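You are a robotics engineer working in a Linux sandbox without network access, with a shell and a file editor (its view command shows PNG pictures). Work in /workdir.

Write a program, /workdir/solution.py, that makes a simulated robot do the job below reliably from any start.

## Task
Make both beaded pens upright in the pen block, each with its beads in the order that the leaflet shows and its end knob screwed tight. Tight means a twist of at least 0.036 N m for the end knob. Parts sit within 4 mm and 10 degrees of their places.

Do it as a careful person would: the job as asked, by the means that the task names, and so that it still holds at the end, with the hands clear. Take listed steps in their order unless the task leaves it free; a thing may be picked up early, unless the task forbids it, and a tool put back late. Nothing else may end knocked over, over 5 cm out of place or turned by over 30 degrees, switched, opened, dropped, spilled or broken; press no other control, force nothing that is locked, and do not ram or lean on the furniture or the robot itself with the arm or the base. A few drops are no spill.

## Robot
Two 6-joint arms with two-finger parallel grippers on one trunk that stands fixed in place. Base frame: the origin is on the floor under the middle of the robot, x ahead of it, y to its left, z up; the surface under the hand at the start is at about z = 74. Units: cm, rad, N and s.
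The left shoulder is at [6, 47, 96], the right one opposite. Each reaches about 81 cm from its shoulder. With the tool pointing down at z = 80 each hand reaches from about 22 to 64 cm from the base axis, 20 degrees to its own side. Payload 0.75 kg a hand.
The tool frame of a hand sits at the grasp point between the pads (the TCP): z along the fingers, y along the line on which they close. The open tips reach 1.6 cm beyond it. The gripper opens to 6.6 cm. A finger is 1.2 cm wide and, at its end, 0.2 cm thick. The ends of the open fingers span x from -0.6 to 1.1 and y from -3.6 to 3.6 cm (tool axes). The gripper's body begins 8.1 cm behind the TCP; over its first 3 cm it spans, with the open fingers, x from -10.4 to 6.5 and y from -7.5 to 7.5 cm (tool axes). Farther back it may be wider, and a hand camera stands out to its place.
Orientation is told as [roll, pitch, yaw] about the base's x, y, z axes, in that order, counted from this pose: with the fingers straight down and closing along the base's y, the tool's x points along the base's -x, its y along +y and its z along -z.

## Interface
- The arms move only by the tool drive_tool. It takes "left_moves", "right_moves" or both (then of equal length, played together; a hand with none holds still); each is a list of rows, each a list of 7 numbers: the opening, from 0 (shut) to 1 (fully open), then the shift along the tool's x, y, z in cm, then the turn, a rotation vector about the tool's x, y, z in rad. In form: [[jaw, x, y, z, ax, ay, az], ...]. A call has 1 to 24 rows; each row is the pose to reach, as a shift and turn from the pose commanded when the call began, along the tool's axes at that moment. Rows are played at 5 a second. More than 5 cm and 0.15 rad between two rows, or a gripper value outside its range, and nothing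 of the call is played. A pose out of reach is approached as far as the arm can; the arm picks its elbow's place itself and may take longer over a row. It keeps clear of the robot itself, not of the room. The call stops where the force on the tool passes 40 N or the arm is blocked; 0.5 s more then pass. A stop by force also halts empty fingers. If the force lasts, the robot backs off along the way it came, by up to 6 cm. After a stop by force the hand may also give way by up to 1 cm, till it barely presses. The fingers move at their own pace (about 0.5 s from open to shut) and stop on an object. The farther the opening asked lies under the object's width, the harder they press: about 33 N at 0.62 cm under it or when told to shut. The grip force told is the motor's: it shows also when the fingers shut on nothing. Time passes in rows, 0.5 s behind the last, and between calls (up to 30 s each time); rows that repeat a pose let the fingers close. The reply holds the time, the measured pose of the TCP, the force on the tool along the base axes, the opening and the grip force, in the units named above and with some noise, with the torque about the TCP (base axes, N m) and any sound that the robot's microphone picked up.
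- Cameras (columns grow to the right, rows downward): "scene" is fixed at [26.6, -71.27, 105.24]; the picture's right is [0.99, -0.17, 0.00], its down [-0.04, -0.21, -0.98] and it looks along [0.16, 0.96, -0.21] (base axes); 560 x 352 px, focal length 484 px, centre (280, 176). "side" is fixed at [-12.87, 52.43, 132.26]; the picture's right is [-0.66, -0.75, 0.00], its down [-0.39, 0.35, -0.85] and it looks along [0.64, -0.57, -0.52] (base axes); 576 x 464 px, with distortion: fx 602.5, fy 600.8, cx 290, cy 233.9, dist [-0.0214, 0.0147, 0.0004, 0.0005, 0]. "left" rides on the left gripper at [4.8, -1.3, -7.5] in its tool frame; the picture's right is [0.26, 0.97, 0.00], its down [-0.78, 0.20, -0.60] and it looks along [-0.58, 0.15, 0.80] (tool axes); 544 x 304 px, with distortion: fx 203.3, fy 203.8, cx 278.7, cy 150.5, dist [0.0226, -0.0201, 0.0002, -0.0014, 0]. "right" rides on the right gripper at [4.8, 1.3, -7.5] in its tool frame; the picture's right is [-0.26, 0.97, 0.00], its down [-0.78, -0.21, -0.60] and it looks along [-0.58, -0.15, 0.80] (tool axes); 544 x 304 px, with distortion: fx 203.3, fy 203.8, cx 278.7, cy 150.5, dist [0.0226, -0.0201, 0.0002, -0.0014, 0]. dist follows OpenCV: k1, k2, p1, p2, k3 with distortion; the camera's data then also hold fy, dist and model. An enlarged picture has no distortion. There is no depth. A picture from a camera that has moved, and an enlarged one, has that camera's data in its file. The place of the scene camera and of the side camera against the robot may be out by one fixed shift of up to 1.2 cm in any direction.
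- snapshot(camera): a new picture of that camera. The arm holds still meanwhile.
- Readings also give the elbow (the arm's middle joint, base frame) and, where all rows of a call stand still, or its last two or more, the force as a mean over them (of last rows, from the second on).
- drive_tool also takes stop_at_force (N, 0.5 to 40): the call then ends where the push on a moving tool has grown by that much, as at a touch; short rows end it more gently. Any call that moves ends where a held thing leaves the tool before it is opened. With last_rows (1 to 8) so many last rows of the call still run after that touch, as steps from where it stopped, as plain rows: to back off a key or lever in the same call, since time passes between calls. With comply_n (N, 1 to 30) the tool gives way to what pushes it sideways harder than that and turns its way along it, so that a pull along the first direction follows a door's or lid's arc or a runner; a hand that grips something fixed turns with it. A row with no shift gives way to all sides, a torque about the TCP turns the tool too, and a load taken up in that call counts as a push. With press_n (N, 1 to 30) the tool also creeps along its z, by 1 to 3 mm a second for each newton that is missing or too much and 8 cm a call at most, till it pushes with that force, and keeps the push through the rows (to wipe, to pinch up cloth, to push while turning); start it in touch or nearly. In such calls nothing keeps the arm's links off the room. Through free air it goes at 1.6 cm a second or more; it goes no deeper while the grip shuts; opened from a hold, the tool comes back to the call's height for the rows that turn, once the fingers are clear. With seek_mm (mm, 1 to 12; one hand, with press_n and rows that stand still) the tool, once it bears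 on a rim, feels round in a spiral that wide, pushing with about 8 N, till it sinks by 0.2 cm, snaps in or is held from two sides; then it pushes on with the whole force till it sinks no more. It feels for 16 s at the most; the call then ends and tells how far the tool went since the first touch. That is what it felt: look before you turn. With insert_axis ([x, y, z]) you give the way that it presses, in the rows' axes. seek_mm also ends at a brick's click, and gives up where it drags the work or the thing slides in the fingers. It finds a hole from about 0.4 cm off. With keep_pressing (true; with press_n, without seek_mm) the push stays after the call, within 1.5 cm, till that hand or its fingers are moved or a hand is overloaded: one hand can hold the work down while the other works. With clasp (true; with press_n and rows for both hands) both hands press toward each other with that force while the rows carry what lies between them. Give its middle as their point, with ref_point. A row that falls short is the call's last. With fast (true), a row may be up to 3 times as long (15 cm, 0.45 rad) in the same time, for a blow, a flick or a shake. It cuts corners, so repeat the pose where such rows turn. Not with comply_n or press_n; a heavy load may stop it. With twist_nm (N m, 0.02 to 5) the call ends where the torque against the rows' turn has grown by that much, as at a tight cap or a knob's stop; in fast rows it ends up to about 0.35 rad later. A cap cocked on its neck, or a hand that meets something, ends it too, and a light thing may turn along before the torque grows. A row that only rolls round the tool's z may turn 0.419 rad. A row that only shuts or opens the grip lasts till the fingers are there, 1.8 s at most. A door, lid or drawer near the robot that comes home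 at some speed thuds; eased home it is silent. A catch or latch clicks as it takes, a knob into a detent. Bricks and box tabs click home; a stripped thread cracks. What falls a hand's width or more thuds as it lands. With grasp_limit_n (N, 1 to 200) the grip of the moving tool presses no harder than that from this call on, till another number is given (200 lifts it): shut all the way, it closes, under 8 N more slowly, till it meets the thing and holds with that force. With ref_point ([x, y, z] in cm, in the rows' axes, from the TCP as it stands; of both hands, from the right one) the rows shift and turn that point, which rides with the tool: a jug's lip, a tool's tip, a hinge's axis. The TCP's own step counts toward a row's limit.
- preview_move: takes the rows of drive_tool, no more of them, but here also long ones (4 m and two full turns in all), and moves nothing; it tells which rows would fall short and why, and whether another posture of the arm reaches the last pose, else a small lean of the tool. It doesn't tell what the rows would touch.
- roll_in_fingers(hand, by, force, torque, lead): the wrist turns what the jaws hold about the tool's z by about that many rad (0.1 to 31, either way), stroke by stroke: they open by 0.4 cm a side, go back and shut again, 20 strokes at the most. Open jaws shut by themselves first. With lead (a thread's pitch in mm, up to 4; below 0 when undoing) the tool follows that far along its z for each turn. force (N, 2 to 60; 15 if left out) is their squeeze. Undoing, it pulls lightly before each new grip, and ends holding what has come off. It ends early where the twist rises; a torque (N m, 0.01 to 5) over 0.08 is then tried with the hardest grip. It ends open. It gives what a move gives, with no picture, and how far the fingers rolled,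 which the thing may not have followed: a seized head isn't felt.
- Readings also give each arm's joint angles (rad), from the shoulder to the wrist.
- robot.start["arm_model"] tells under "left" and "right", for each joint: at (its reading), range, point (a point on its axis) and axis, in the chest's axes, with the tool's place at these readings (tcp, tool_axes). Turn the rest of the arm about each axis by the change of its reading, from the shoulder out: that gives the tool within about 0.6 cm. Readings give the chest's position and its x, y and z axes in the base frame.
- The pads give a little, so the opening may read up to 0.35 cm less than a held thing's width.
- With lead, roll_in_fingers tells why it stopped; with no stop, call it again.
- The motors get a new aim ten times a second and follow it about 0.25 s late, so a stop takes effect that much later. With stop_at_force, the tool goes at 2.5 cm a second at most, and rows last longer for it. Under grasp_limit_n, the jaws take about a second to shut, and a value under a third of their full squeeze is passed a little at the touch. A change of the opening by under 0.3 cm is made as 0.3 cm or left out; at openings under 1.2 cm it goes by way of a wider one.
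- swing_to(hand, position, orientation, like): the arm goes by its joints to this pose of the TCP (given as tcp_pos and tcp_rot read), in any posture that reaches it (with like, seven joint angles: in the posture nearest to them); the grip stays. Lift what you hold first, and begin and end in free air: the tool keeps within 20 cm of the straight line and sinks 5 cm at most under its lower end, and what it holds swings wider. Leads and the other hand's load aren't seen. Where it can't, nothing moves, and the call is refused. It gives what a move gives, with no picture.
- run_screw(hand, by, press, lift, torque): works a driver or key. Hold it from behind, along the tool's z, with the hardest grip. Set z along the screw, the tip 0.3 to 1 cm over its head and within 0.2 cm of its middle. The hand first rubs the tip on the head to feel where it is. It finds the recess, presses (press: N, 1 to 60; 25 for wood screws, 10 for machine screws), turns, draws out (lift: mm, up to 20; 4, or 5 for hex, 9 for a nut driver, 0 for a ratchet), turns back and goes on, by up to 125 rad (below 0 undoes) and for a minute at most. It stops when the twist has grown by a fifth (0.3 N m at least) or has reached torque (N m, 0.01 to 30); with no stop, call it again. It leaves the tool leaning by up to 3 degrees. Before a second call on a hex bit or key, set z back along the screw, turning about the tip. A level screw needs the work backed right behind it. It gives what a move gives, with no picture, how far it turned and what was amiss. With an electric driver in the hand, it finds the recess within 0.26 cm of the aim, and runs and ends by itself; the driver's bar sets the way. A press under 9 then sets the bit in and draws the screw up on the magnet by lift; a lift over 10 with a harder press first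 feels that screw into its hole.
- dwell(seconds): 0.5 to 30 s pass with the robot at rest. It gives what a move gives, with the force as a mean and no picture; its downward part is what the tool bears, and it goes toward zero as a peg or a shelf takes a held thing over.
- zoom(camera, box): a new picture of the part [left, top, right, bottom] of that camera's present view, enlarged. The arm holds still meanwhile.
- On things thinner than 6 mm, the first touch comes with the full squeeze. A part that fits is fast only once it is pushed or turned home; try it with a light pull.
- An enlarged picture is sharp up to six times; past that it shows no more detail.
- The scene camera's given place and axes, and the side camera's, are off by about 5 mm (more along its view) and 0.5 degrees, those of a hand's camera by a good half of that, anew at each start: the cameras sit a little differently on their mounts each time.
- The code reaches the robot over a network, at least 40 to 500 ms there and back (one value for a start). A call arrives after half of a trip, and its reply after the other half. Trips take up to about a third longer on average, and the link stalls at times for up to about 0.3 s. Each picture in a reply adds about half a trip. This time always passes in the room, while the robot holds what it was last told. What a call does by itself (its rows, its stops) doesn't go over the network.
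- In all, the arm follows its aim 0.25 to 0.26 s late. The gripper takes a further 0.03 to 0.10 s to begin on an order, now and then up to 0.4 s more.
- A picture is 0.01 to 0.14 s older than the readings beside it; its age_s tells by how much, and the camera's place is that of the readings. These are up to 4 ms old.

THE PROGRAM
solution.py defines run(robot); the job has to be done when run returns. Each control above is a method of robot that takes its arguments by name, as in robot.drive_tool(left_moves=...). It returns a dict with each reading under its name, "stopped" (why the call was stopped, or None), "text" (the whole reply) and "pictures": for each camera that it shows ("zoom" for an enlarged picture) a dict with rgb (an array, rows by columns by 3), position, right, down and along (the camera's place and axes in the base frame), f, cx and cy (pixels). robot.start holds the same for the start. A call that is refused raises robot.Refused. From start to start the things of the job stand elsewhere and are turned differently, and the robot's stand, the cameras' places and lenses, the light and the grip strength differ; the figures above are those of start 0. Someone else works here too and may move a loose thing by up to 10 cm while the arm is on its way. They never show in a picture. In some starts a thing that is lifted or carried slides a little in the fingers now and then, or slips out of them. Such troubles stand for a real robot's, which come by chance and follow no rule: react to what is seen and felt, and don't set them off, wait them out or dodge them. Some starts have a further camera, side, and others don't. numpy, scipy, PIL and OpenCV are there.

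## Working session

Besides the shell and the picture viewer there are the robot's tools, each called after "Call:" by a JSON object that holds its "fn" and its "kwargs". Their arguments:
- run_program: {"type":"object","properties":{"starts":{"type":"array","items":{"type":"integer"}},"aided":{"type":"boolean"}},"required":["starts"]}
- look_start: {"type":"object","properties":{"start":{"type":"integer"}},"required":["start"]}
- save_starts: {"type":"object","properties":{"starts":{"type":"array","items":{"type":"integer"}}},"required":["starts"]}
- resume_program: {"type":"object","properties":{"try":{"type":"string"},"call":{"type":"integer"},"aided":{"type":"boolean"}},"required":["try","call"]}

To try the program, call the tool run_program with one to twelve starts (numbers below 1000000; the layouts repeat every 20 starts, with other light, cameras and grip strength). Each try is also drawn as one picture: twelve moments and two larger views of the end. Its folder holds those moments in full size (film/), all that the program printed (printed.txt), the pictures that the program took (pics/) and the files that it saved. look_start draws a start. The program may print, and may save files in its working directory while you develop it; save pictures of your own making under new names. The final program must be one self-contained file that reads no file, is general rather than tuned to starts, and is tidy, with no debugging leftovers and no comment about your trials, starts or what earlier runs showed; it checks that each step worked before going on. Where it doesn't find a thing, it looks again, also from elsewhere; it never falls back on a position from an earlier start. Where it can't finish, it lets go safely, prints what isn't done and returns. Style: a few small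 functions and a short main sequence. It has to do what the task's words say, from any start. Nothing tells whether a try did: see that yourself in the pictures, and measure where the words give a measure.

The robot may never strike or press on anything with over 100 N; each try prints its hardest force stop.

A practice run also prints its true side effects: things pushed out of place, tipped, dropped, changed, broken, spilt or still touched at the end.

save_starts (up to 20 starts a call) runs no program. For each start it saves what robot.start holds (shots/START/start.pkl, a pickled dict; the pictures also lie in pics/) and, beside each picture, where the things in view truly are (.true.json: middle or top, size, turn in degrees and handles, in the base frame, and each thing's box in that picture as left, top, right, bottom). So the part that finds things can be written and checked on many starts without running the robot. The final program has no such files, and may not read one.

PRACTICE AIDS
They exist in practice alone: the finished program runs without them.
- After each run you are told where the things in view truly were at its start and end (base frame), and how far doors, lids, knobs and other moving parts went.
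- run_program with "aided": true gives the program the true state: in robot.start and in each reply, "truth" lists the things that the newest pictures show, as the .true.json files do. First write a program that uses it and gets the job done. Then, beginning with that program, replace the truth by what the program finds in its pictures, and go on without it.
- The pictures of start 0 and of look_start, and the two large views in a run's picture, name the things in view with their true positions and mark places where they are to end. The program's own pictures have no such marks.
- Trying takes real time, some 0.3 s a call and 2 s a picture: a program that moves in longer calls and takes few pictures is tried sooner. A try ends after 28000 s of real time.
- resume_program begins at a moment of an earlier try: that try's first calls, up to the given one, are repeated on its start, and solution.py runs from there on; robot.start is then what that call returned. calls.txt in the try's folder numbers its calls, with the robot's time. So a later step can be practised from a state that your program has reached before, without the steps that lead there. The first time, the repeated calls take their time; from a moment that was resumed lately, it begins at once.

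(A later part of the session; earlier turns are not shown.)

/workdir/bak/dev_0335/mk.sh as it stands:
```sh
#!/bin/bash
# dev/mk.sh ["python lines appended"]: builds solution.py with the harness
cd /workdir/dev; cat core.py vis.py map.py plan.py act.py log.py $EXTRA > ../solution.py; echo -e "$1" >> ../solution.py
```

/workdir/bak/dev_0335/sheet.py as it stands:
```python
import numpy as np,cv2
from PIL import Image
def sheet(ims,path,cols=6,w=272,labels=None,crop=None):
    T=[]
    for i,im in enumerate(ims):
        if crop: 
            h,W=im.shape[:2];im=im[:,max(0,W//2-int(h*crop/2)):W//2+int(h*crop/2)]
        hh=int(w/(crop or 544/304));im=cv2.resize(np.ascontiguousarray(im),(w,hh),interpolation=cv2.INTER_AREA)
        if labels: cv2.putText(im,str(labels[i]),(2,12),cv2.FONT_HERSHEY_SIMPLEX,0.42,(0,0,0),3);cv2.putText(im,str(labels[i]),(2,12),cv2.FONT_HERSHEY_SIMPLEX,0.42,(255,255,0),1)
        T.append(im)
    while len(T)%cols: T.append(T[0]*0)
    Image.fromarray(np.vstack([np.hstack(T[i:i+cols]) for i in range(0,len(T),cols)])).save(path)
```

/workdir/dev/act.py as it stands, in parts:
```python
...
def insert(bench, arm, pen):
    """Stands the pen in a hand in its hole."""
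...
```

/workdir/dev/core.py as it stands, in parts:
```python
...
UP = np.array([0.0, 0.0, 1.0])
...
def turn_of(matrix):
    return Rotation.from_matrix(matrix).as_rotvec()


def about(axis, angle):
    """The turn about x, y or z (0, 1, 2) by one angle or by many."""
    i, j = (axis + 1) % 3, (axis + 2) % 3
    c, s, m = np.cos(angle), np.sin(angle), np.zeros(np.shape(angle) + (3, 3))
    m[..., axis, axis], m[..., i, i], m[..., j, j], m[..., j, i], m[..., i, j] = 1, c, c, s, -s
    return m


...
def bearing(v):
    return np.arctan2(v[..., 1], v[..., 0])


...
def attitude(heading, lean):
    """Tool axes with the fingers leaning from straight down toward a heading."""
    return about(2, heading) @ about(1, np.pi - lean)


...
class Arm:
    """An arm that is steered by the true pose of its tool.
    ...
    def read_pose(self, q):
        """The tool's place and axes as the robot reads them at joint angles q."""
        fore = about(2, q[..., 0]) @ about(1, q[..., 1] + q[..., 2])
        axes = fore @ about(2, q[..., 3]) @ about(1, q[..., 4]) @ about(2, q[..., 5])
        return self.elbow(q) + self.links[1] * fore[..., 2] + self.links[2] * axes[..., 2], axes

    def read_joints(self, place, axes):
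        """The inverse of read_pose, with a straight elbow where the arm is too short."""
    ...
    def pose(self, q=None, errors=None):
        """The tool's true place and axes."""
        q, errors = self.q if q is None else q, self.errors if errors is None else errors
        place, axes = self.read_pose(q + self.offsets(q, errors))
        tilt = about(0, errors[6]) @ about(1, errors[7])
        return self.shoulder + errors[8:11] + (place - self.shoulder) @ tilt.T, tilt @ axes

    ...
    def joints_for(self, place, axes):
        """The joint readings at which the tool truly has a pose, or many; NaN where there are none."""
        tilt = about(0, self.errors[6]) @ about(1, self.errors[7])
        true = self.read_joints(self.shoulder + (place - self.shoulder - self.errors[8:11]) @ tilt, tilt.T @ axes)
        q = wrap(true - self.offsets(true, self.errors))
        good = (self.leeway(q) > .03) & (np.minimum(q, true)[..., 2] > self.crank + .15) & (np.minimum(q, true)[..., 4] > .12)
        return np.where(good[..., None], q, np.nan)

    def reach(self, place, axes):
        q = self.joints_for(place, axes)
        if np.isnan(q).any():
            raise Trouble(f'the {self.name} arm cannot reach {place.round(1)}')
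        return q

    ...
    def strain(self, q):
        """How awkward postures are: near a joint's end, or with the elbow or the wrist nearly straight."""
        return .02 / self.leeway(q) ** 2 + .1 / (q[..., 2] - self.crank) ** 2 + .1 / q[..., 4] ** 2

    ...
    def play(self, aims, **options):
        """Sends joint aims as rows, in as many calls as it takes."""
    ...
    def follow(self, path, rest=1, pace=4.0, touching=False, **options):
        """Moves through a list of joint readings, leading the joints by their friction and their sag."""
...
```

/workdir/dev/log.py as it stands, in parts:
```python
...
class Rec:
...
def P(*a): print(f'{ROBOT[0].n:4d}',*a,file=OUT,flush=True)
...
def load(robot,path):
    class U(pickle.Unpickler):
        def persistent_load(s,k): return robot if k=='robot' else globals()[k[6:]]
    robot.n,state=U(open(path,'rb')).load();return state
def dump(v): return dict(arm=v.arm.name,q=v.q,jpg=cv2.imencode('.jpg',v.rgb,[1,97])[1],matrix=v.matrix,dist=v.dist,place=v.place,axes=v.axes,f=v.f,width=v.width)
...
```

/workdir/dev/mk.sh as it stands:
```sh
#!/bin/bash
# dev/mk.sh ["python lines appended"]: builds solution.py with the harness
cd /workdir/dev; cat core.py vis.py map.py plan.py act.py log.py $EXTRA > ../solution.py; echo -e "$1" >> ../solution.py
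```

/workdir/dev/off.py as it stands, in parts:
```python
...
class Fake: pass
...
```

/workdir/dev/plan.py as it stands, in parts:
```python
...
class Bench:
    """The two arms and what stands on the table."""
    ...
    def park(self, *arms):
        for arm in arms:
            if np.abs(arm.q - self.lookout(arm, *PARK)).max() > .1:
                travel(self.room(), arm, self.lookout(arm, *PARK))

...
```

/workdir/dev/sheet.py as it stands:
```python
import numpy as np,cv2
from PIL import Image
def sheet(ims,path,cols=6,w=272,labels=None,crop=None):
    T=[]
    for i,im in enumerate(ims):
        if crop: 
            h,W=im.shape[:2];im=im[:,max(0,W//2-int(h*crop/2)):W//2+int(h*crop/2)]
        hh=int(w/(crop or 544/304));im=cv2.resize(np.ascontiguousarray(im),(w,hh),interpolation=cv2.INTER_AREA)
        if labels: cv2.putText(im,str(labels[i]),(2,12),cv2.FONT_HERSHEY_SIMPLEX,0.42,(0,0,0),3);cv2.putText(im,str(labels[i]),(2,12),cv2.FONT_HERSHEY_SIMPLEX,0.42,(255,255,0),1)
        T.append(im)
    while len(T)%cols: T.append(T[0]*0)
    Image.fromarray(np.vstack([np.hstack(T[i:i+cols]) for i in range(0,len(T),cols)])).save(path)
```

```bash
cd /workdir; cat > dev/an4.py <<'EOF'
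import os;os.environ['PARTS']='core'
exec(open('/workdir/dev/off.py').read())
run=sys.argv[1];s=int(run.split('start')[1])
rb=Fake();rb.start=pickle.load(open(f'/workdir/shots/{s}/start.pkl','rb'));arm=Arm(rb,'left')
D=pickle.load(open(f'/workdir/runs/{run}/noise.pkl','rb'))
def tau(d,back=20):
    p,A=arm.read_pose(d['q']+1e-5*np.eye(7,6,-1));p=p-back*A[:,:,2];Jv=(p[1:]-p[0])/1e-5/100;Jw=turn_of(A[1:]@A[0].T)/1e-5
    return -(Jv@d['F']+Jw@d['M'])
last=D[0]
a,b=int(sys.argv[2]),int(sys.argv[3])
f=lambda v,m='%5.1f':' '.join(m%x for x in v)
for k,d in enumerate(D):
    if a<=k<b: print(f"{d['name']:9s}",'lag',f((d['aim']-d['q'])[:5]*1e3),' dq',f((d['q']-last['q'])[[1,2,4]]*1e3),' tau',f(tau(d)[:5],'%5.2f'))
    last=d
EOF
dev/py dev/an4.py 036_start0 152 218
```

```text
sh0.002   lag   0.7  -2.4  -3.3  -7.7   3.7  dq  -0.1  -0.2  -0.1  tau -0.10  0.17 -0.21 -0.04 -0.00
sh0.002   lag   0.5  -4.5  -3.2  -7.7   3.8  dq   0.1  -0.1  -0.1  tau -0.32  0.31 -0.22 -0.05 -0.05
sh0.002   lag   0.5  -2.5  -3.2  -7.7   3.8  dq   0.0   0.0   0.0  tau -0.41  0.59  0.22 -0.02 -0.18
sh0.002   lag   0.7  -4.6  -3.1  -7.7   4.0  dq   0.1  -0.1  -0.2  tau  0.25  0.46 -0.13 -0.05  0.05
sh0.002   lag   0.5  -2.6  -2.9  -7.7   4.1  dq   0.1  -0.1  -0.1  tau  0.58  0.81 -0.01 -0.04  0.04
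sh0.002   lag   0.7  -4.7  -3.1  -7.7   4.0  dq   0.1   0.2   0.1  tau -0.19 -0.47  0.77 -0.00 -0.17
sh0.002   lag   0.7  -2.3  -4.2  -7.7   4.9  dq  -0.4   1.1  -0.9  tau  0.11 -0.13  0.80 -0.02 -0.18
sh0.002   lag   0.7  -4.0  -5.4  -7.6   5.4  dq  -0.3   1.2  -0.6  tau -0.05 -0.64  0.48  0.00 -0.17
sh0.002   lag   0.7  -2.0  -5.4  -7.6   5.4  dq   0.0   0.0   0.0  tau  0.28 -0.16 -0.28 -0.03 -0.05
sh0.002   lag   0.7  -4.0  -5.4  -7.6   5.4  dq   0.0   0.0   0.0  tau  0.13  0.23 -0.11 -0.00 -0.01
sh0.006   lag   0.7  -1.7  -2.2 -11.6  -2.5  dq   3.7  -3.1   7.9  tau  0.51  1.93 -0.83 -0.05  0.27
sh0.006   lag   0.9  -7.8  -1.1 -11.6  -3.2  dq   0.0  -1.1   0.8  tau -0.12  0.59 -0.67 -0.04  0.18
sh0.006   lag   1.1  -1.8  -0.3 -11.5  -0.4  dq   0.1  -0.8  -2.8  tau -0.03  0.20 -0.02 -0.08 -0.18
sh0.006   lag   1.2  -7.6  -0.7 -11.4  -0.9  dq  -0.2   0.4   0.5  tau  0.04 -0.34 -0.57 -0.03  0.25
sh0.006   lag   0.5  -1.8  -0.4  -9.7  -0.6  dq   0.2  -0.3  -0.3  tau  0.06  1.10  0.36 -0.05 -0.24
sh0.006   lag   0.8  -8.3   0.8  -9.6  -5.2  dq   0.5  -1.2   4.6  tau  0.49  0.74 -0.92 -0.04  0.26
sh0.006   lag   1.0  -2.2   1.0  -9.5  -4.0  dq  -0.1  -0.2  -1.2  tau  0.41  0.84  0.08 -0.05 -0.25
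sh0.006   lag   0.8  -8.3   1.1  -9.6  -3.9  dq   0.1  -0.1  -0.1  tau  0.31  0.12  0.17 -0.04 -0.01
sh0.006   lag   0.3  -1.4  -0.6  -9.8   1.1  dq  -0.8   1.7  -5.0  tau  0.12  0.07  1.00 -0.05 -0.25
sh0.006   lag   0.3  -7.6  -0.4  -9.8  -0.7  dq   0.1  -0.2   1.7  tau  0.42 -0.03  0.08 -0.08  0.26
slow      lag   1.7  -2.1  -0.9  -9.2   1.1  dq   0.5   0.5  -1.8  tau  0.23 -0.06  0.50 -0.01 -0.24
slow      lag   1.6  -8.3  -0.9  -9.3  -0.7  dq   0.2  -0.0   1.9  tau  0.16 -0.39  0.30 -0.06  0.07
slow      lag   1.8  -2.2  -1.0  -9.2  -0.8  dq  -0.1   0.1   0.1  tau -0.19 -0.18  0.33 -0.03 -0.24
slow      lag   1.8  -8.3  -0.2  -9.2  -4.1  dq   0.1  -0.8   3.3  tau  0.20 -0.48 -0.54 -0.01  0.18
slow      lag   1.9  -1.8  -1.7  -9.2   0.1  dq  -0.5   1.5  -4.2  tau  0.10 -0.56  0.43  0.01 -0.26
slow      lag   2.0  -7.8  -1.1  -9.1  -3.5  dq  -0.1  -0.5   3.6  tau  0.50  0.31 -0.21 -0.04  0.22
slow      lag   1.9  -1.5  -1.6  -9.2  -0.0  dq  -0.3   0.4  -3.5  tau  0.19 -0.00 -0.24 -0.02 -0.09
slow      lag   2.1  -8.0  -0.1  -9.1  -4.2  dq   0.5  -1.5   4.2  tau -0.44  0.22 -0.94 -0.01  0.26
down      lag   2.0  -8.0   0.7  -9.1  -4.4  dq   0.0  -0.8   0.2  tau -0.07 -0.18 -1.06 -0.04  0.25
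down      lag   1.9  -5.9   0.9  -9.2  -4.3  dq  -0.1  -0.2  -0.1  tau  0.23 -0.01 -0.26 -0.04 -0.11
down      lag   1.9  -4.1   1.1  -9.2  -4.0  dq   0.1  -0.3  -0.3  tau -0.34  0.94  0.52 -0.00 -0.24
down      lag   1.2  -1.8  -0.0  -9.4  -0.2  dq  -0.3   1.1  -3.7  tau -0.37  0.50  0.52 -0.01 -0.26
down      lag   1.2   0.0  -0.3  -9.5   1.6  dq   0.2   0.3  -1.8  tau  0.68  0.71  0.37  0.01 -0.27
down      lag   1.6   0.8   0.3  -9.3  -3.1  dq   1.2  -0.7   4.7  tau -0.12  1.31 -0.61  0.00  0.16
down      lag   1.5   2.4   0.6  -9.3  -2.7  dq   0.3  -0.2  -0.4  tau  0.63  1.66 -0.07 -0.04 -0.11
down      lag   1.5   3.8   1.0  -9.3  -2.5  dq   0.7  -0.4  -0.2  tau  0.03  1.55  0.20 -0.06 -0.25
down      lag   1.3   3.0   1.7  -9.4  -1.6  dq   2.7  -0.7  -0.9  tau  0.50  1.56  0.11 -0.05  0.12
down      lag   1.3   4.7   1.6  -9.4  -1.5  dq   0.3   0.1  -0.1  tau  0.32  1.56  0.21 -0.03 -0.07
down      lag   1.2   6.6   0.8  -9.4  -0.1  dq   0.1   0.8  -1.4  tau  0.19  1.22  0.22 -0.04 -0.26
down      lag   1.5   7.5   0.9  -9.3   2.6  dq   1.1  -0.1  -2.6  tau -0.15  1.18  0.74 -0.03 -0.22
down      lag   1.6   2.9   0.1  -9.3  -2.5  dq   6.6   0.8   5.0  tau -0.10  1.65 -0.24  0.03  0.29
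down      lag   1.6   4.3   0.5  -9.3  -2.7  dq   0.6  -0.3   0.3  tau -0.17  1.17  0.08  0.01 -0.07
j3        lag   1.7   4.0   0.3  -9.2  -2.8  dq   0.3   0.2   0.0  tau  0.05  1.46  0.18 -0.02 -0.06
j3        lag   1.6   3.8   0.4  -6.3  -2.6  dq   0.2  -0.1  -0.2  tau  0.23  1.19 -0.22  0.02  0.04
j3        lag   1.4   1.9   1.2  -6.4  -2.4  dq   1.9  -0.9  -0.2  tau  0.04  0.42 -0.21  0.05 -0.28
j3        lag   1.2   1.6   1.3  -3.4  -2.2  dq   0.2  -0.1  -0.2  tau  0.22  0.59 -0.40  0.08 -0.15
j3        lag   1.3   1.1   0.6  -4.4  -2.5  dq   0.6   0.7   0.4  tau  0.24  1.26 -0.08  0.08 -0.07
j3        lag   1.4   0.8   0.7  -7.4  -2.3  dq   0.3  -0.1  -0.2  tau  0.01  0.64 -0.27  0.06 -0.08
j3        lag   1.3   0.6   0.8 -10.4  -2.1  dq   0.2  -0.1  -0.2  tau  0.39  1.06 -0.08  0.08 -0.11
j3        lag   1.4   0.3   1.3  -9.4  -1.5  dq   0.3  -0.6  -0.7  tau  0.07  0.22 -0.04 -0.09  0.08
j3        lag   1.4  -0.2   1.8 -12.4  -1.8  dq   0.5  -0.4   0.4  tau  0.24  0.50  0.01 -0.03  0.05
j3        lag   1.0  -0.1   0.9  -8.5  -0.7  dq  -0.1   0.9  -1.2  tau -0.32 -0.37  0.71 -0.02 -0.20
j3        lag   1.0  -0.2   0.1 -11.5  -0.4  dq   0.1   0.8  -0.2  tau -0.40  0.38  0.25 -0.09 -0.20
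j3        lag   1.4  -0.3  -0.2  -9.4  -0.6  dq   0.1   0.2   0.2  tau  0.07  1.05 -0.26 -0.07 -0.04
j4        lag   1.7  -0.5  -0.2  -4.3  -0.5  dq   0.2   0.0  -0.1  tau -0.37 -0.04  0.11  0.01 -0.23
j4        lag   1.6  -0.8  -0.4  -4.3   2.4  dq   0.3   0.2   0.1  tau  0.21  0.44  0.17  0.05 -0.08
j4        lag   1.2  -1.2  -0.7  -4.4   5.4  dq   0.4   0.3   0.0  tau -0.43 -0.44  0.55  0.04 -0.22
j4        lag   1.5  -1.0  -0.4  -4.3   3.5  dq  -0.2  -0.2   4.9  tau -0.07  0.34 -0.26 -0.03  0.25
j4        lag   1.5  -1.0  -0.4  -4.3   6.5  dq   0.0   0.0   0.0  tau -0.30  0.35 -0.38 -0.01  0.23
j4        lag   1.5  -1.0  -0.4  -4.3   3.5  dq   0.0   0.0   0.0  tau  0.35  0.97  0.27 -0.02  0.01
j4        lag   1.5  -1.6   0.3  -4.3  -0.6  dq   0.6  -0.7   1.1  tau -0.07  0.61  0.03  0.00  0.02
j4        lag   1.5  -2.2   1.5  -4.3  -4.1  dq   0.6  -1.2   0.6  tau -0.01  1.00 -1.20 -0.03  0.27
j4        lag   1.3  -2.2   1.7  -4.4  -4.9  dq   0.1  -0.2  -2.2  tau -0.11  1.13  0.20 -0.05 -0.25
j4        lag   1.4  -2.2   1.4  -4.4  -7.2  dq   0.0   0.3  -0.8  tau -0.02  0.46 -0.06 -0.05 -0.26
j4        lag   0.5  -2.4  -6.4  -5.7   3.2  dq   0.1   7.8 -13.4  tau -0.02 -0.41  0.93  0.07 -0.24
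j4        lag   0.5  -2.1  -6.8  -5.7   0.6  dq  -0.2   0.4  -0.4  tau -0.41  0.35  0.07  0.09 -0.10
```

```bash
cd /workdir; cat > dev/an5.py <<'EOF'
exec(open('/workdir/dev/an4.py').read().split('last=D')[0])
for name in ('roll0.1','roll0.01','roll0.002','j3'):
    L=[d for d in D if d['name']==name];j=3 if name=='j3' else 5
    for half in (L[:len(L)//2],L[len(L)//2:]):
        print(name,'aim',np.array([d['aim'][j]-half[0]['aim'][j] for d in half])*1e3,'\n   q',(np.array([d['q'][j]-half[0]['aim'][j] for d in half])*1e3).round(),'\n   tau',np.array([tau(d)[j] for d in half]))
print(sorted(set(d['raw'][4] for d in D)))
print(sorted(set(d['raw'][5] for d in D)))
EOF
dev/py dev/an5.py 036_start0;dev/py dev/an5.py 036_start5 | head -18
```

```text
roll0.1 aim [   0. -100.    0. -100.    0. -100.    0. -100.    0. -100.] 
   q [  -7.  -99.   -0.  -98.   -5.  -93.   -5. -101.   -7.  -98.] 
   tau [ 0.1  -0.07 -0.   -0.01  0.05 -0.04 -0.04  0.03  0.02 -0.02]
roll0.1 aim [   0. -100.    0. -100.    0. -100.    0. -100.    0. -100.] 
   q [   5.  -91.   -0.  -93.   -4.  -96.   -2. -100.   -5. -101.] 
   tau [-0.   -0.03 -0.01 -0.04 -0.01  0.04 -0.01 -0.04  0.   -0.05]
roll0.01 aim [  0. -10.   0. -10.   0. -10.   0. -10.   0. -10.] 
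   q [-1. -8. -1. -6. -6. -6. -6. -6. -4. -4.] 
   tau [ 0.05  0.01  0.04 -0.04 -0.03 -0.02 -0.01 -0.05 -0.02  0.02]
roll0.01 aim [  0. -10.   0. -10.   0. -10.   0. -10.   0. -10.] 
   q [ -5. -11.  -5. -10.  -6.  -6.  -6.  -6.  -6.  -6.] 
   tau [-0.03 -0.04 -0.01 -0.01 -0.01  0.   -0.01 -0.04 -0.01  0.03]
roll0.002 aim [ 0. -2.  0. -2.  0. -2.  0. -2.  0. -2.] 
   q [4. 4. 4. 4. 4. 4. 4. 4. 4. 4.] 
   tau [-0.01 -0.02 -0.01 -0.04  0.01 -0.    0.02 -0.04  0.01 -0.  ]
roll0.002 aim [ 0. -2.  0. -2.  0. -2.  0. -2.  0. -2.] 
   q [2. 2. 2. 2. 2. 2. 2. 2. 2. 2.] 
   tau [-0.04  0.02 -0.01 -0.03  0.01  0.    0.01  0.03  0.01  0.04]
j3 aim [ 0.  3.  6.  9. 12.  9.  6.  3.  0. -3. -6. -9.] 
   q [ 8. 10. 10. 10. 17. 17. 12. 12. 12. 12.  3.  3.] 
   tau [-0.03  0.04  0.05  0.02  0.06  0.03 -0.09 -0.06 -0.08 -0.01 -0.05 -0.02]
j3 aim [ 0.  3.  6.  9. 12.  9.  6.  3.  0. -3. -6. -9.] 
   q [ 9.  9. 12. 12. 16. 16. 16. 12. 12.  6.  6.  0.] 
   tau [-0.02  0.02  0.05  0.08  0.08  0.06  0.08 -0.09 -0.03 -0.02 -0.09 -0.07]
[-0.007, -0.002, 0.0, 0.002, 0.003, 0.005, 0.007, 0.009, 0.01, 0.014]
[1.087, 1.089, 1.091, 1.093, 1.094, 1.096, 1.098, 1.1, 1.101, 1.103, 1.105, 1.107, 1.435, 1.44, 1.442, 1.443, 1.445, 1.447, 1.449, 1.45, 1.452, 1.454]
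roll0.1 aim [   0. -100.    0. -100.    0. -100.    0. -100.    0. -100.] 
   q [ -5. -89.  -5. -99. -10. -96.  -3. -99.  -3. -99.] 
   tau [ 0.03 -0.07  0.1   0.01  0.04 -0.05 -0.03  0.02 -0.02  0.04]
roll0.1 aim [   0. -100.    0. -100.    0. -100.    0. -100.    0. -100.] 
   q [ -4. -92.  -4. -99.   1. -93.  -3. -90.  -4. -95.] 
   tau [ 0.02 -0.02  0.02  0.02  0.   -0.04 -0.02 -0.02  0.02 -0.03]
roll0.01 aim [  0. -10.   0. -10.   0. -10.   0. -10.   0. -10.] 
   q [ -2. -13.  -7.  -7.  -2.  -2.  -2.  -2.  -2. -13.] 
   tau [-0.03  0.02  0.1  -0.07  0.07 -0.06 -0.04 -0.08 -0.02  0.06]
roll0.01 aim [  0. -10.   0. -10.   0. -10.   0. -10.   0. -10.] 
   q [ 2. -2. -2. -3. -3. -3. -3. -3. -3. -3.] 
   tau [ 0.   -0.04  0.01 -0.02  0.    0.02  0.01 -0.02 -0.05 -0.01]
roll0.002 aim [ 0. -2.  0. -2.  0. -2.  0. -2.  0. -2.] 
   q [-5. -5. -5. -5. -5. -5. -5. -5. -5. -5.] 
   tau [ 0.04  0.06  0.03  0.   -0.02  0.04  0.04  0.01  0.03 -0.  ]
roll0.002 aim [ 0. -2.  0. -2.  0. -2.  0. -2.  0. -2.] 
   q [ 5.  5.  5.  5.  5. -4. -4. -4. -4. -4.] 
   tau [-0.02 -0.03  0.   -0.02 -0.03  0.05 -0.01 -0.   -0.01 -0.01]
```

```bash
cd /workdir; cat > dev/x_noise.py <<'EOF'

def run(robot):
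    robot=ROBOT[0]=Rec(robot);B=Bench(robot);D=[]
    arm=B.arms[0];B.park(B.arms[1])
    def note(name):
        r=arm.reply
        D.append(dict(name=name,aim=arm.aim.copy(),q=arm.q.copy(),F=np.array(r['left_ft_force']),M=np.array(r['left_moment']),t=r['time'],raw=r['left_joint angles'],text=r['text']))
    def go(name,aims,**o):
        arm.play(aims,**o);note(name)
    def swing(name,aim):
        p,A=arm.read_pose(aim);rpy=Rotation.from_matrix(A@np.diag([-1,1,-1.])).as_euler('xyz')
        try:
            arm.note(robot.swing_to(hand='left',position=[float(x) for x in p],orientation=[float(x) for x in rpy],like=[float(x) for x in np.insert(aim*arm.signs,2,0)]));arm.aim=aim;note(name)
        except robot.Refused as e: P('refused',e)
    place=np.array((38,8,95.));R=attitude(bearing(place-arm.shoulder),0)
    arm.follow([arm.reach(place+UP,R)]);arm.follow([arm.reach(place,R)],rest=3);base=arm.aim.copy();e=np.eye(6)
    for k in range(40): go('ramp5',[base+e[5]*.0015*k]*3)
    base=arm.aim.copy();p,A=arm.read_pose(base)
    for k in range(30): go('pitch',[arm.read_joints(p,A@about(1,.0015*k))]*3)
    base=arm.aim.copy();p,A=arm.read_pose(base)
    for k in range(30): go('z',[arm.read_joints(p-.05*k*UP,A)]*3)
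    base=arm.aim.copy()
    for k in range(10): swing('sroll',base+e[5]*.1*(k%2==0))
    for k in range(16): swing('sdown',base+e[1]*.002*k)
    base=arm.aim.copy()
    for k in range(10): go('froll',[base+e[5]*.1*(k%2==0)]*3,stop_at_force=30)
    for k in range(10): go('croll',[base+e[5]*.1*(k%2==0)]*3,comply_n=30)
    pickle.dump(D,open('noise.pkl','wb'))
EOF
EXTRA=x_noise.py dev/mk.sh
```

```text
(no output)
```

Call:
{"fn": "run_program", "kwargs": {"starts": [0]}}

```text
start 0: the program ran to its end; ended at 171 s after 149 calls; force stops 0; side effects: none; picture: runs/037_start0/film.png
truly, at the start (base frame, cm): pen block middle [53.7, 4.7, 75.9], turned 89.0 degrees; round bead middle [42.9, -4.3, 74.7], turned -89.0 degrees; spacer bead middle [38.3, -11.9, 75.8], turned -93.0 degrees; large bead middle [41.1, 8.9, 75.0], turned 41.0 degrees; faceted bead middle [52.2, -8.2, 74.9], turned 163.0 degrees; round bead middle [58.3, -4.9, 74.7], turned -77.0 degrees; pen blank middle [37.4, 23.5, 76.2], turned -84.0 degrees; faceted bead middle [57.0, -14.8, 74.7], turned 14.0 degrees; round bead middle [44.7, -18.4, 75.6], turned 156.0 degrees; large bead middle [35.8, 11.9, 75.0], turned -59.0 degrees; spacer bead middle [48.3, -12.3, 75.8], turned -93.0 degrees; round bead middle [36.7, 5.2, 74.7], turned -139.0 degrees; pen blank middle [38.0, 18.0, 76.2], turned -84.0 degrees; end knob middle [54.0, 16.0, 74.7], turned 14.0 degrees; end knob middle [45.9, 9.1, 74.7], turned -143.0 degrees; spindle knob middle [40.9, 36.5, 75.1], turned -90.0 degrees
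truly, at the end (base frame, cm): pen block middle [53.7, 4.7, 75.9], turned 89.0 degrees; round bead middle [42.9, -4.3, 74.7], turned -89.0 degrees; spacer bead middle [38.3, -11.9, 75.8], turned -93.0 degrees; large bead middle [41.1, 8.9, 75.0], turned 41.0 degrees; faceted bead middle [52.2, -8.2, 74.9], turned 163.0 degrees; round bead middle [58.3, -4.9, 74.7], turned -77.0 degrees; pen blank middle [37.4, 23.5, 76.2], turned -84.0 degrees; faceted bead middle [57.0, -14.8, 74.7], turned 14.0 degrees; round bead middle [44.7, -18.4, 75.6], turned 156.0 degrees; large bead middle [35.8, 11.9, 75.0], turned -59.0 degrees; spacer bead middle [48.3, -12.3, 75.8], turned -93.0 degrees; round bead middle [36.7, 5.2, 74.7], turned -139.0 degrees; pen blank middle [38.0, 18.0, 76.2], turned -84.0 degrees; end knob middle [54.0, 16.0, 74.7], turned 14.0 degrees; end knob middle [45.9, 9.1, 74.7], turned -143.0 degrees; pen rest middle [40.8, 21.1, 75.0], turned -84.0 degrees
```

```bash
cd /workdir; cat > dev/an5.py <<'EOF'
exec(open('/workdir/dev/an4.py').read().split('last=D')[0])
np.set_printoptions(linewidth=250,formatter={'float':lambda x:'%4.0f'%x})
for name in dict.fromkeys(d['name'] for d in D):
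    L=[d for d in D if d['name']==name];Q=np.array([d['q'] for d in L]);A=np.array([d['aim'] for d in L]);T=np.array([tau(d) for d in L])
    print(name,'dt %.1f'%np.diff([d['t'] for d in L]).mean())
    for j in ((5,2,4) if 'roll' in name else (5,) if name=='ramp5' else (1,2,4)):
        print(' aim',j,(A[:,j]-A[0,j])*1e3) if np.ptp(A[:,j])>1e-4 else 0;print(' q  ',j,(Q[:,j]-A[0,j])*1e3)
        if j==4: print(' tau',j,T[:,j]*100)
print([d for d in D if d['name']=='sroll'][0]['text'][:300])
EOF
dev/py dev/an5.py 037_start0; cat runs/037_start0/log.txt | head
```

```text
ramp5 dt 1.2
 aim 5 [   0    2    3    4    6    7    9   11   12   14   15   16   18   20   21   22   24   26   27   29   30   32   33   34   36   38   39   40   42   44   45   46   48   50   51   52   54   56   57   58]
 q   5 [  -4   -2   -1   -1   -1    5    5    5    5    5    5    5    8    8   17   17   17   22   22   22   22   22   33   33   34   34   34   41   41   41   41   41   45   45   45   45   45   50   50   57]
pitch dt 1.2
 aim 1 [   0    1    2    4    5    6    7    8   10   11   12   13   14   16   17   18   19   21   22   23   24   26   27   28   29   31   32   33   34   36]
 q   1 [  13   13   13   13   13   13   13   13   13   13   15   15   15   15   20   20   20   21   21   22   23   25   26   29   30   30   30   35   35   36]
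 aim 2 [   0   -2   -4   -6   -8  -10  -12  -14  -16  -18  -20  -23  -25  -27  -29  -31  -33  -35  -37  -39  -41  -43  -45  -48  -50  -52  -54  -56  -58  -60]
 q   2 [ -12  -12  -12  -11  -11  -11  -11  -11  -21  -21  -22  -23  -22  -22  -33  -33  -33  -34  -34  -37  -38  -40  -42  -52  -53  -53  -53  -58  -58  -59]
 aim 4 [   0    2    5    7    9   12   14   16   19   21   23   26   28   30   33   35   37   40   42   44   47   49   52   54   56   59   61   63   66   68]
 q   4 [  12   12   12   11   11   11   11   11   27   27   27   27   27   27   40   40   39   40   40   48   49   49   50   62   62   62   62   69   69   69]
 tau 4 [ -22  -16  -17  -14  -15  -12   -3  -14   26   26    7    9  -12   -4   26   24   -7   -3    6   26   26   27   24   28  -13  -12  -10   22   22   17]
z dt 1.2
 aim 1 [   0    0    0    0    1    1    1    1    1    2    2    2    2    2    2    3    3    3    3    4    4    4    4    4    5    5    5    5    6    6]
 q   1 [   0    0    0    1    1    2    2    2    2    2    2    3    3    3    3    3    3    3    4    4    5    5    5    5    5    5    5    6    6    6]
 aim 2 [   0    1    3    4    6    7    8   10   11   12   14   15   17   18   19   21   22   23   24   26   27   28   30   31   32   34   35   36   37   39]
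 q   2 [   1    0    0   -1    0   -1   -1   -0    1    1    2    3    3    6   10   11   12   14   14   15   14   18   19   20   22   23   24   25   25   30]
 aim 4 [   0   -2   -3   -5   -6   -8   -9  -11  -12  -14  -16  -17  -19  -20  -22  -23  -25  -26  -28  -29  -31  -32  -34  -35  -37  -38  -40  -41  -43  -44]
 q   4 [   1    1    1    1    0    2    1   -2   -3   -4   -8   -8   -8   -9  -14  -14  -16  -19  -20  -22  -22  -25  -25  -27  -30  -31  -31  -33  -33  -38]
 tau 4 [  17   17   14   -4  -24  -12  -10  -27  -22  -15  -29  -22  -23  -26  -29  -29  -29  -27  -25  -26  -27  -23  -24  -29  -26  -26  -19  -26  -23  -28]
sroll dt 0.9
 aim 5 [   0 -100    0 -100    0 -100    0 -100    0 -100]
 q   5 [   1  -91   -2  -93   -4  -98   -6  -95   -2  -91]
 q   2 [  -2   -1   -1    1    1    5    5    6    6    6]
 q   4 [   4    3    3    4    4   -1    5   -0    0    0]
 tau 4 [   1  -21   -1  -27   25  -28   20    6    6   -5]
sdown dt 0.8
 aim 1 [   0    2    4    6    8   10   12   14   16   18   20   22   24   26   28   30]
 q   1 [  12   12   13   13   13   14   14   24   24   24   24   28   32   32   33   34]
 q   2 [   6    6    6    6    6    8   10    7    7    8    9    8    8    8    8    8]
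 q   4 [   0    2    3    3    2   -3   -7    4    4    0   -0    0    1    0    0    0]
 tau 4 [  -4   24   11   -8  -27  -27  -25   30  -24  -29  -28   -1   27   10  -26  -10]
froll dt 1.2
 aim 5 [   0 -100    0 -100    0 -100    0 -100    0 -100]
 q   5 [  -9  -95   -7  -93   -6  -93   -6  -95   -2  -91]
 q   2 [   8    8    7    7    6    6    6    6    5    5]
 q   4 [   1    0    0    1    2    2    2    2    3    2]
 tau 4 [  26    2   12    3   27   -0   26    1   27  -11]
croll dt 1.2
 aim 5 [   0 -100    0 -100    0 -100    0 -100    0 -100]
 q   5 [  -4  -93   -4  -89    0  -96   -2  -93   -2  -93]
 q   2 [   6    6    6    6    6    5    5    5    4    4]
 q   4 [   1    1    1    1    0    1    0    0    2    2]
 tau 4 [  26   -8   16   -9   21   24   25   22   26    5]
time: 126.6
left_tcp_pos: [38.06, 7.93, 94.19]
left_tcp_rot: [-0.016, 0.026, -1.039]
left_ft_force: [-0.3, 0.4, 2.9]
left_moment: [0.05, -0.08, -0.05]
left_width: 6.61
left_grip_force: 0.1
left_joint angles: [0.88, 0.576, 0.0, 1.119, 0.01, 1.475, -0.162]
left_elbow: [19.6, 30.61, 117.91]
right_tcp_p
```

```bash
cd /workdir
cat > dev/x_servo.py <<'EOF'

def shift(arm,v,rows=2):
    p,A=arm.read_pose(arm.aim);arm.play([arm.read_joints(p+v,A)]*rows)
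def run(robot):
    robot=ROBOT[0]=Rec(robot);B=Bench(robot);D=[];rng=np.random.default_rng(int(abs(robot.start['left_tcp_pos'][0])*100))
    arm=B.arms[0];B.park(B.arms[1]);point=np.array([.3,0,1.2])
    for trial in range(24):
        var=trial%4
        while True:
            goal=np.array([rng.uniform(34,58),rng.uniform(-8,16),94]);lean=rng.choice([0,.3,.45,.6]);R=attitude(bearing(goal-arm.shoulder)+rng.uniform(-.5,.5),lean)
            q=arm.joints_for(goal+2*UP-R@point,R);q0=arm.joints_for(goal+[*rng.uniform(-6,6,2),6]-R@point,attitude(bearing(goal-arm.shoulder)+rng.uniform(-1,1),lean+.2))
            if np.isfinite(q[0]+q0[0]) and arm.strain(q)<1: break
        arm.follow([q0],touching=True);sag=arm.sag.copy();arm.follow([q],rest=3);arm.sag=sag+.4*(arm.sag-sag)
        Z=about(2,arm.q[0]);T=[];where=lambda:(arm.pose()[0]+arm.pose()[1]@point-goal)@Z
        T.append(where());arm.follow([arm.reach(goal+1.4*UP-R@point,R)],touching=True)
        for k in range(30):
            e=where();T.append(e);h=e[2]
            if h<-.25: break
            down=np.clip(.35*h,.1,.5) if var!=2 else np.clip(.5*h,.2,.6)
            v=np.array([-.8*e[0],-.8*e[1],-down])
            if var==3: v[:2]=-np.clip(1.5*e[:2],-np.abs(e[:2])-.03,np.abs(e[:2])+.03)
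            if var in(1,2) and abs(e[1])>.04:
                r=norm((goal-arm.shoulder)[:2]);lag=(arm.aim-arm.q+arm.sag)[0]*r;s=-np.sign(e[1])
                v[1]+=s*max(0,.1-s*lag)
            shift(arm,Z@v)
        shift(arm,-.6*UP);T.append(where())
        D.append(dict(var=var,T=np.array(T),q=arm.q,lean=lean,sag=arm.sag.copy()))
    pickle.dump(D,open('servo.pkl','wb'))
EOF
EXTRA=x_servo.py dev/mk.sh; cat > dev/an6.py <<'EOF'
import pickle,sys,glob,numpy as np
np.set_printoptions(linewidth=250,formatter={'float':lambda x:'%4.1f'%x})
D=[d for f in glob.glob(f'/workdir/runs/{sys.argv[1]}_*/servo.pkl') for d in pickle.load(open(f,'rb'))]
for var in sorted({d['var'] for d in D}):
    L=[d for d in D if d['var']==var];at=lambda d,z:[np.interp(-z,np.maximum.accumulate(-d['T'][1:,2]),d['T'][1:,k])*10 for k in (0,1)]
    E=np.array([at(d,0) for d in L]);print('var',var,'calls %.1f'%np.mean([len(d['T']) for d in L]),'rms',np.sqrt((E**2).mean(0)).round(2).tolist(),'mean',E.mean(0).round(2).tolist(),'sorted',np.sort(np.hypot(*E.T)))
for k in sys.argv[2:]:
    d=D[int(k)];print(d['var'],d['lean'],d['q']);print(d['T'].T*10)
EOF
```

```text
(no output)
```

Call:
{"fn": "run_program", "kwargs": {"starts": [0,5,8]}}

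```text
start 0: the program ran to its end; ended at 403 s after 342 calls; force stops 0; side effects: none; picture: runs/038_start0/film.png
truly, at the start (base frame, cm): pen block middle [53.7, 4.7, 75.9], turned 89.0 degrees; round bead middle [42.9, -4.3, 74.7], turned -89.0 degrees; spacer bead middle [38.3, -11.9, 75.8], turned -93.0 degrees; large bead middle [41.1, 8.9, 75.0], turned 41.0 degrees; faceted bead middle [52.2, -8.2, 74.9], turned 163.0 degrees; round bead middle [58.3, -4.9, 74.7], turned -77.0 degrees; pen blank middle [37.4, 23.5, 76.2], turned -84.0 degrees; faceted bead middle [57.0, -14.8, 74.7], turned 14.0 degrees; round bead middle [44.7, -18.4, 75.6], turned 156.0 degrees; large bead middle [35.8, 11.9, 75.0], turned -59.0 degrees; spacer bead middle [48.3, -12.3, 75.8], turned -93.0 degrees; round bead middle [36.7, 5.2, 74.7], turned -139.0 degrees; pen blank middle [38.0, 18.0, 76.2], turned -84.0 degrees; end knob middle [54.0, 16.0, 74.7], turned 14.0 degrees; end knob middle [45.9, 9.1, 74.7], turned -143.0 degrees; spindle knob middle [40.9, 36.5, 75.1], turned -90.0 degrees
truly, at the end (base frame, cm): pen block middle [53.7, 4.7, 75.9], turned 89.0 degrees; round bead middle [42.9, -4.3, 74.7], turned -89.0 degrees; spacer bead middle [38.3, -11.9, 75.8], turned -93.0 degrees; large bead middle [41.1, 8.9, 75.0], turned 41.0 degrees; faceted bead middle [52.2, -8.2, 74.9], turned 163.0 degrees; round bead middle [58.3, -4.9, 74.7], turned -77.0 degrees; pen blank middle [37.4, 23.5, 76.2], turned -84.0 degrees; faceted bead middle [57.0, -14.8, 74.7], turned 14.0 degrees; round bead middle [44.7, -18.4, 75.6], turned 156.0 degrees; large bead middle [35.8, 11.9, 75.0], turned -59.0 degrees; spacer bead middle [48.3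, -12.3, 75.8], turned -93.0 degrees; round bead middle [36.7, 5.2, 74.7], turned -139.0 degrees; pen blank middle [38.0, 18.0, 76.2], turned -84.0 degrees; end knob middle [54.0, 16.0, 74.7], turned 14.0 degrees; end knob middle [45.9, 9.1, 74.7], turned -143.0 degrees; leaflet middle [72.2, 4.0, 87.3], turned -90.0 degrees

start 5: the program ran to its end; ended at 406 s after 301 calls; force stops 0; side effects: none; picture: runs/038_start5/film.png
truly, at the start (base frame, cm): pen block middle [42.8, -10.8, 75.9], turned -89.0 degrees; round bead middle [48.9, -17.7, 74.7], turned 68.0 degrees; spacer bead middle [40.9, -22.4, 75.8], turned -90.0 degrees; large bead middle [30.6, -10.3, 75.0], turned -145.0 degrees; faceted bead middle [36.2, -4.4, 74.7], turned -131.0 degrees; round bead middle [32.3, -27.3, 74.7], turned 169.0 degrees; pen blank middle [43.4, 10.0, 76.2], turned -99.0 degrees; faceted bead middle [50.7, -26.2, 75.6], turned -122.0 degrees; round bead middle [35.3, -14.6, 74.7], turned -149.0 degrees; large bead middle [51.6, -9.4, 75.0], turned -140.0 degrees; spacer bead middle [50.9, -22.4, 75.8], turned -90.0 degrees; round bead middle [61.0, -25.7, 74.7], turned -78.0 degrees; pen blank middle [42.5, 4.4, 76.2], turned -99.0 degrees; end knob middle [29.4, -6.4, 74.7], turned 83.0 degrees; end knob middle [36.6, -8.4, 74.7], turned -83.0 degrees; pen rest middle [46.0, 6.7, 75.0], turned -99.0 degrees
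truly, at the end (base frame, cm): pen block middle [42.8, -10.8, 75.9], turned -89.0 degrees; round bead middle [48.9, -17.7, 74.7], turned 68.0 degrees; spacer bead middle [40.9, -22.4, 75.8], turned -90.0 degrees; large bead middle [30.6, -10.3, 75.0], turned -145.0 degrees; faceted bead middle [36.2, -4.4, 74.7], turned -131.0 degrees; round bead middle [32.3, -27.3, 74.7], turned 169.0 degrees; pen blank middle [43.4, 10.0, 76.2], turned -99.0 degrees; faceted bead middle [50.7, -26.2, 75.6], turned -122.0 degrees; round bead middle [35.3, -14.6, 74.7], turned -149.0 degrees; large bead middle [51.6, -9.4, 75.0], turned -140.0 degrees; spacer bead middle [50.9, -22.4, 75.8], turned -90.0 degrees; round bead middle [61.0, -25.7, 74.7], turned -78.0 degrees; pen blank middle [42.5, 4.4, 76.2], turned -99.0 degrees; end knob middle [29.4, -6.4, 74.7], turned 83.0 degrees; end knob middle [36.6, -8.4, 74.7], turned -83.0 degrees; pen rest middle [46.0, 6.7, 75.0], turned -99.0 degrees

start 8: the program ran to its end; ended at 410 s after 304 calls; force stops 0; side effects: none; picture: runs/038_start8/film.png
truly, at the start (base frame, cm): pen block middle [40.0, -12.6, 75.9], turned -9.0 degrees; round bead middle [35.6, -38.4, 74.7], turned 88.0 degrees; spacer bead middle [37.0, -27.8, 75.8], turned -91.0 degrees; large bead middle [55.3, -13.7, 75.0], turned 133.0 degrees; faceted bead middle [50.6, -20.0, 74.7], turned -126.0 degrees; round bead middle [30.2, -23.5, 74.7], turned -177.0 degrees; pen blank middle [47.7, 6.9, 76.2], turned -72.0 degrees; faceted bead middle [54.3, -20.0, 74.7], turned -16.0 degrees; round bead middle [43.9, -22.2, 74.7], turned 31.0 degrees; large bead middle [30.8, -20.1, 75.0], turned 172.0 degrees; spacer bead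 middle [47.0, -28.0, 75.8], turned -91.0 degrees; round bead middle [29.6, -33.1, 75.6], turned 67.0 degrees; pen blank middle [49.5, 1.6, 76.2], turned -72.0 degrees; end knob middle [49.5, 15.5, 74.7], turned -136.0 degrees; end knob middle [46.2, -20.6, 74.7], turned 76.0 degrees; yarn peg middle [48.6, 21.7, 79.2], turned -90.0 degrees
truly, at the end (base frame, cm): pen block middle [40.0, -12.6, 75.9], turned -9.0 degrees; round bead middle [35.6, -38.4, 74.7], turned 88.0 degrees; spacer bead middle [37.0, -27.8, 75.8], turned -91.0 degrees; large bead middle [55.3, -13.7, 75.0], turned 133.0 degrees; faceted bead middle [50.6, -20.0, 74.7], turned -126.0 degrees; round bead middle [30.2, -23.5, 74.7], turned -177.0 degrees; pen blank middle [47.7, 6.9, 76.2], turned -72.0 degrees; faceted bead middle [54.3, -20.0, 74.7], turned -16.0 degrees; round bead middle [43.9, -22.2, 74.7], turned 31.0 degrees; large bead middle [30.8, -20.1, 75.0], turned 172.0 degrees; spacer bead middle [47.0, -28.0, 75.8], turned -91.0 degrees; round bead middle [29.6, -33.1, 75.6], turned 67.0 degrees; pen blank middle [49.5, 1.6, 76.2], turned -72.0 degrees; end knob middle [49.5, 15.5, 74.7], turned -136.0 degrees; end knob middle [46.2, -20.6, 74.7], turned 76.0 degrees; pen rest middle [51.6, 5.2, 75.0], turned -72.0 degrees
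```

```bash
cd /workdir; dev/py dev/an6.py 038 0 1 2 3 4 5 6 7 28 29 30 31
```

```text
var 0 calls 13.3 rms [0.61, 0.38] mean [-0.03, 0.17] sorted [ 0.1  0.2  0.2  0.3  0.4  0.4  0.5  0.5  0.5  0.6  0.6  0.6  0.7  0.8  0.8  1.2  1.3  1.4]
var 1 calls 13.4 rms [0.53, 0.64] mean [-0.18, -0.02] sorted [ 0.3  0.3  0.3  0.5  0.5  0.5  0.5  0.5  0.5  0.6  0.7  0.7  0.8  1.0  1.0  1.2  1.5  1.6]
var 2 calls 9.4 rms [0.41, 0.51] mean [0.17, -0.1] sorted [ 0.2  0.3  0.3  0.3  0.3  0.4  0.4  0.4  0.4  0.5  0.6  0.6  0.6  0.7  0.8  1.0  1.1  1.5]
var 3 calls 12.3 rms [0.56, 0.57] mean [-0.24, 0.22] sorted [ 0.3  0.4  0.4  0.4  0.5  0.5  0.6  0.6  0.8  0.8  0.8  0.8  0.9  1.0  1.1  1.1  1.2  1.3]
0 0.6 [-0.9  0.7  1.0  0.1  0.8 -0.2]
[[-1.0 -0.3  0.4 -0.5  0.1  0.2  0.3  0.4  0.4  0.3 -0.5 -0.3]
 [ 2.2 -0.7 -1.0 -1.1 -1.0 -1.1  0.1  0.3  0.2  0.3  0.1 -0.0]
 [14.8 13.7  8.4  5.1  3.6  2.3  2.1  1.0  0.2 -0.2 -3.3 -6.8]]
1 0.6 [-0.9  0.6  1.2  0.3  0.8 -0.5]
[[-2.3  0.4  1.3  0.4  1.1  0.4 -0.1 -0.1 -0.2  0.4  0.1  0.0  0.5]
 [-4.1  1.5  1.4  0.5  0.4  0.2  0.1 -0.1 -0.4  1.3  1.4  1.2  1.1]
 [16.1 14.2 12.3  5.9  5.4  2.9  1.1  0.7 -0.3 -0.4 -1.6 -2.8 -7.1]]
2 0.3 [-1.0  0.6  1.0  0.1  1.2 -0.3]
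[[ 0.9  1.2 -0.3 -0.2 -0.2  0.5 -0.5 -0.0 -0.5  0.4]
 [-0.6  0.6 -0.1 -0.1 -0.1 -0.2 -0.4 -0.4  0.1  0.1]
 [18.8 16.3  6.9  4.9  3.2  2.4 -0.6 -0.4 -3.8 -7.0]]
3 0.6 [-0.8  0.4  1.5  0.1  0.6 -0.2]
[[ 0.0  0.7 -0.3  0.1  0.7 -0.5 -0.3 -0.2  0.1 -0.2 -0.5  0.9]
 [ 0.3  0.4 -0.5 -0.7 -0.2 -0.0 -0.0 -0.1 -0.0 -0.1  0.0 -0.0]
 [19.5 13.8  9.0  6.2  3.8  1.4  1.0 -0.6 -1.1 -2.0 -3.2 -7.5]]
0 0.45 [-0.6  0.7  0.9 -0.1  1.1  0.4]
[[-1.2  0.3  0.3  0.1 -0.6 -0.1  0.0  0.5  0.1  0.6  0.3 -0.8 -0.5]
 [ 1.3 -0.1  0.1  0.3  0.3 -0.5 -0.5 -0.6 -0.3 -0.4 -0.4 -0.5 -0.5]
 [18.5 18.6 13.5  6.9  3.9  3.7  3.6  3.6  1.1  1.1 -1.5 -4.3 -8.6]]
1 0.6 [-0.8  0.6  1.2  0.3  0.8 -0.6]
[[ 1.1  1.1  0.0  0.2 -0.7  0.2  0.4  0.1  0.4  0.2 -0.3 -0.2 -0.2 -0.1  0.2 -0.3  0.5]
 [-0.8 -0.2 -0.3 -0.2 -0.1 -0.4 -0.3  0.5  1.1 -0.6 -0.8  0.5  0.3  0.3  0.3 -0.2 -0.2]
 [20.0 16.1 10.7  9.9  6.0  6.6  5.4  3.6  2.0  0.5 -0.7 -1.5 -1.5 -1.4 -1.3 -2.9 -4.6]]
2 0.6 [-1.0  0.3  1.7  0.2  0.6 -0.3]
[[-1.2  0.9 -0.2  0.3 -0.1  0.6 -0.4  0.2]
 [ 2.2  0.5 -0.4 -0.7 -0.1  0.1  0.4  0.4]
 [20.3 15.0  8.8  5.1  2.7  0.0 -3.0 -7.9]]
3 0.3 [-0.5  0.6  1.1 -0.1  1.2  0.5]
[[ 1.6  0.6  0.2 -0.7 -0.5  0.1  0.7  0.1 -0.4 -0.0  0.1  0.4 -0.6 -0.7 -0.1]
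 [ 1.4 -1.0 -0.8 -0.7  0.4  0.4  0.5  0.4  0.6 -0.7 -0.6 -0.7 -0.8  0.4  0.8]
 [18.9 13.2  8.9  5.3  5.2  5.5  4.5  1.8  0.4  0.5  0.5  0.7 -2.0 -3.0 -5.9]]
0 0.0 [-0.9  0.4  1.4 -0.0  1.3 -0.3]
[[-0.1 -0.8 -0.5 -0.0  0.9  0.6 -1.3 -1.4 -1.3 -1.1  2.0]
 [-0.4 -0.6 -0.5 -0.6 -0.6 -0.4 -0.0  0.1  0.3  0.4  0.6]
 [18.5 11.2  9.0  7.9  6.8  4.5  0.6  0.5 -0.4 -2.8 -5.0]]
1 0.45 [-1.0  0.7  0.9  0.1  1.1 -0.3]
[[-1.0  0.3 -0.4 -0.4 -0.2 -0.1 -0.5 -0.3  0.4  1.1 -0.3 -0.4 -0.7 -1.0]
 [ 0.2  1.5 -0.0 -0.1 -0.2 -0.2 -0.4 -0.6 -0.7  0.1  1.2  1.3  0.3  0.2]
 [16.6 15.9  6.1  5.3  3.9  4.2  4.3  4.5  4.7  5.1 -0.9 -1.3 -2.7 -8.9]]
2 0.6 [-0.9  0.6  1.1  0.3  0.8 -0.5]
[[-1.6 -0.1  0.8  0.5  0.3  0.2 -0.0 -0.2 -0.7]
 [-2.7  1.6  1.3  1.8  0.2  0.2  0.2 -1.2 -1.5]
 [18.6 15.5 11.5  6.0  2.2 -0.2 -2.1 -5.0 -11.1]]
3 0.45 [-0.9  0.3  1.6 -0.2  0.8  0.4]
[[ 1.0 -1.2  0.6 -0.0 -0.1  0.4  0.3 -1.0 -0.6  0.7]
 [ 1.5  0.4  0.5 -0.7 -0.6 -0.9 -0.5  0.8  0.7  1.1]
 [23.3 13.9  8.7  6.4  4.7  2.4  2.0 -0.7 -2.8 -6.8]]
```

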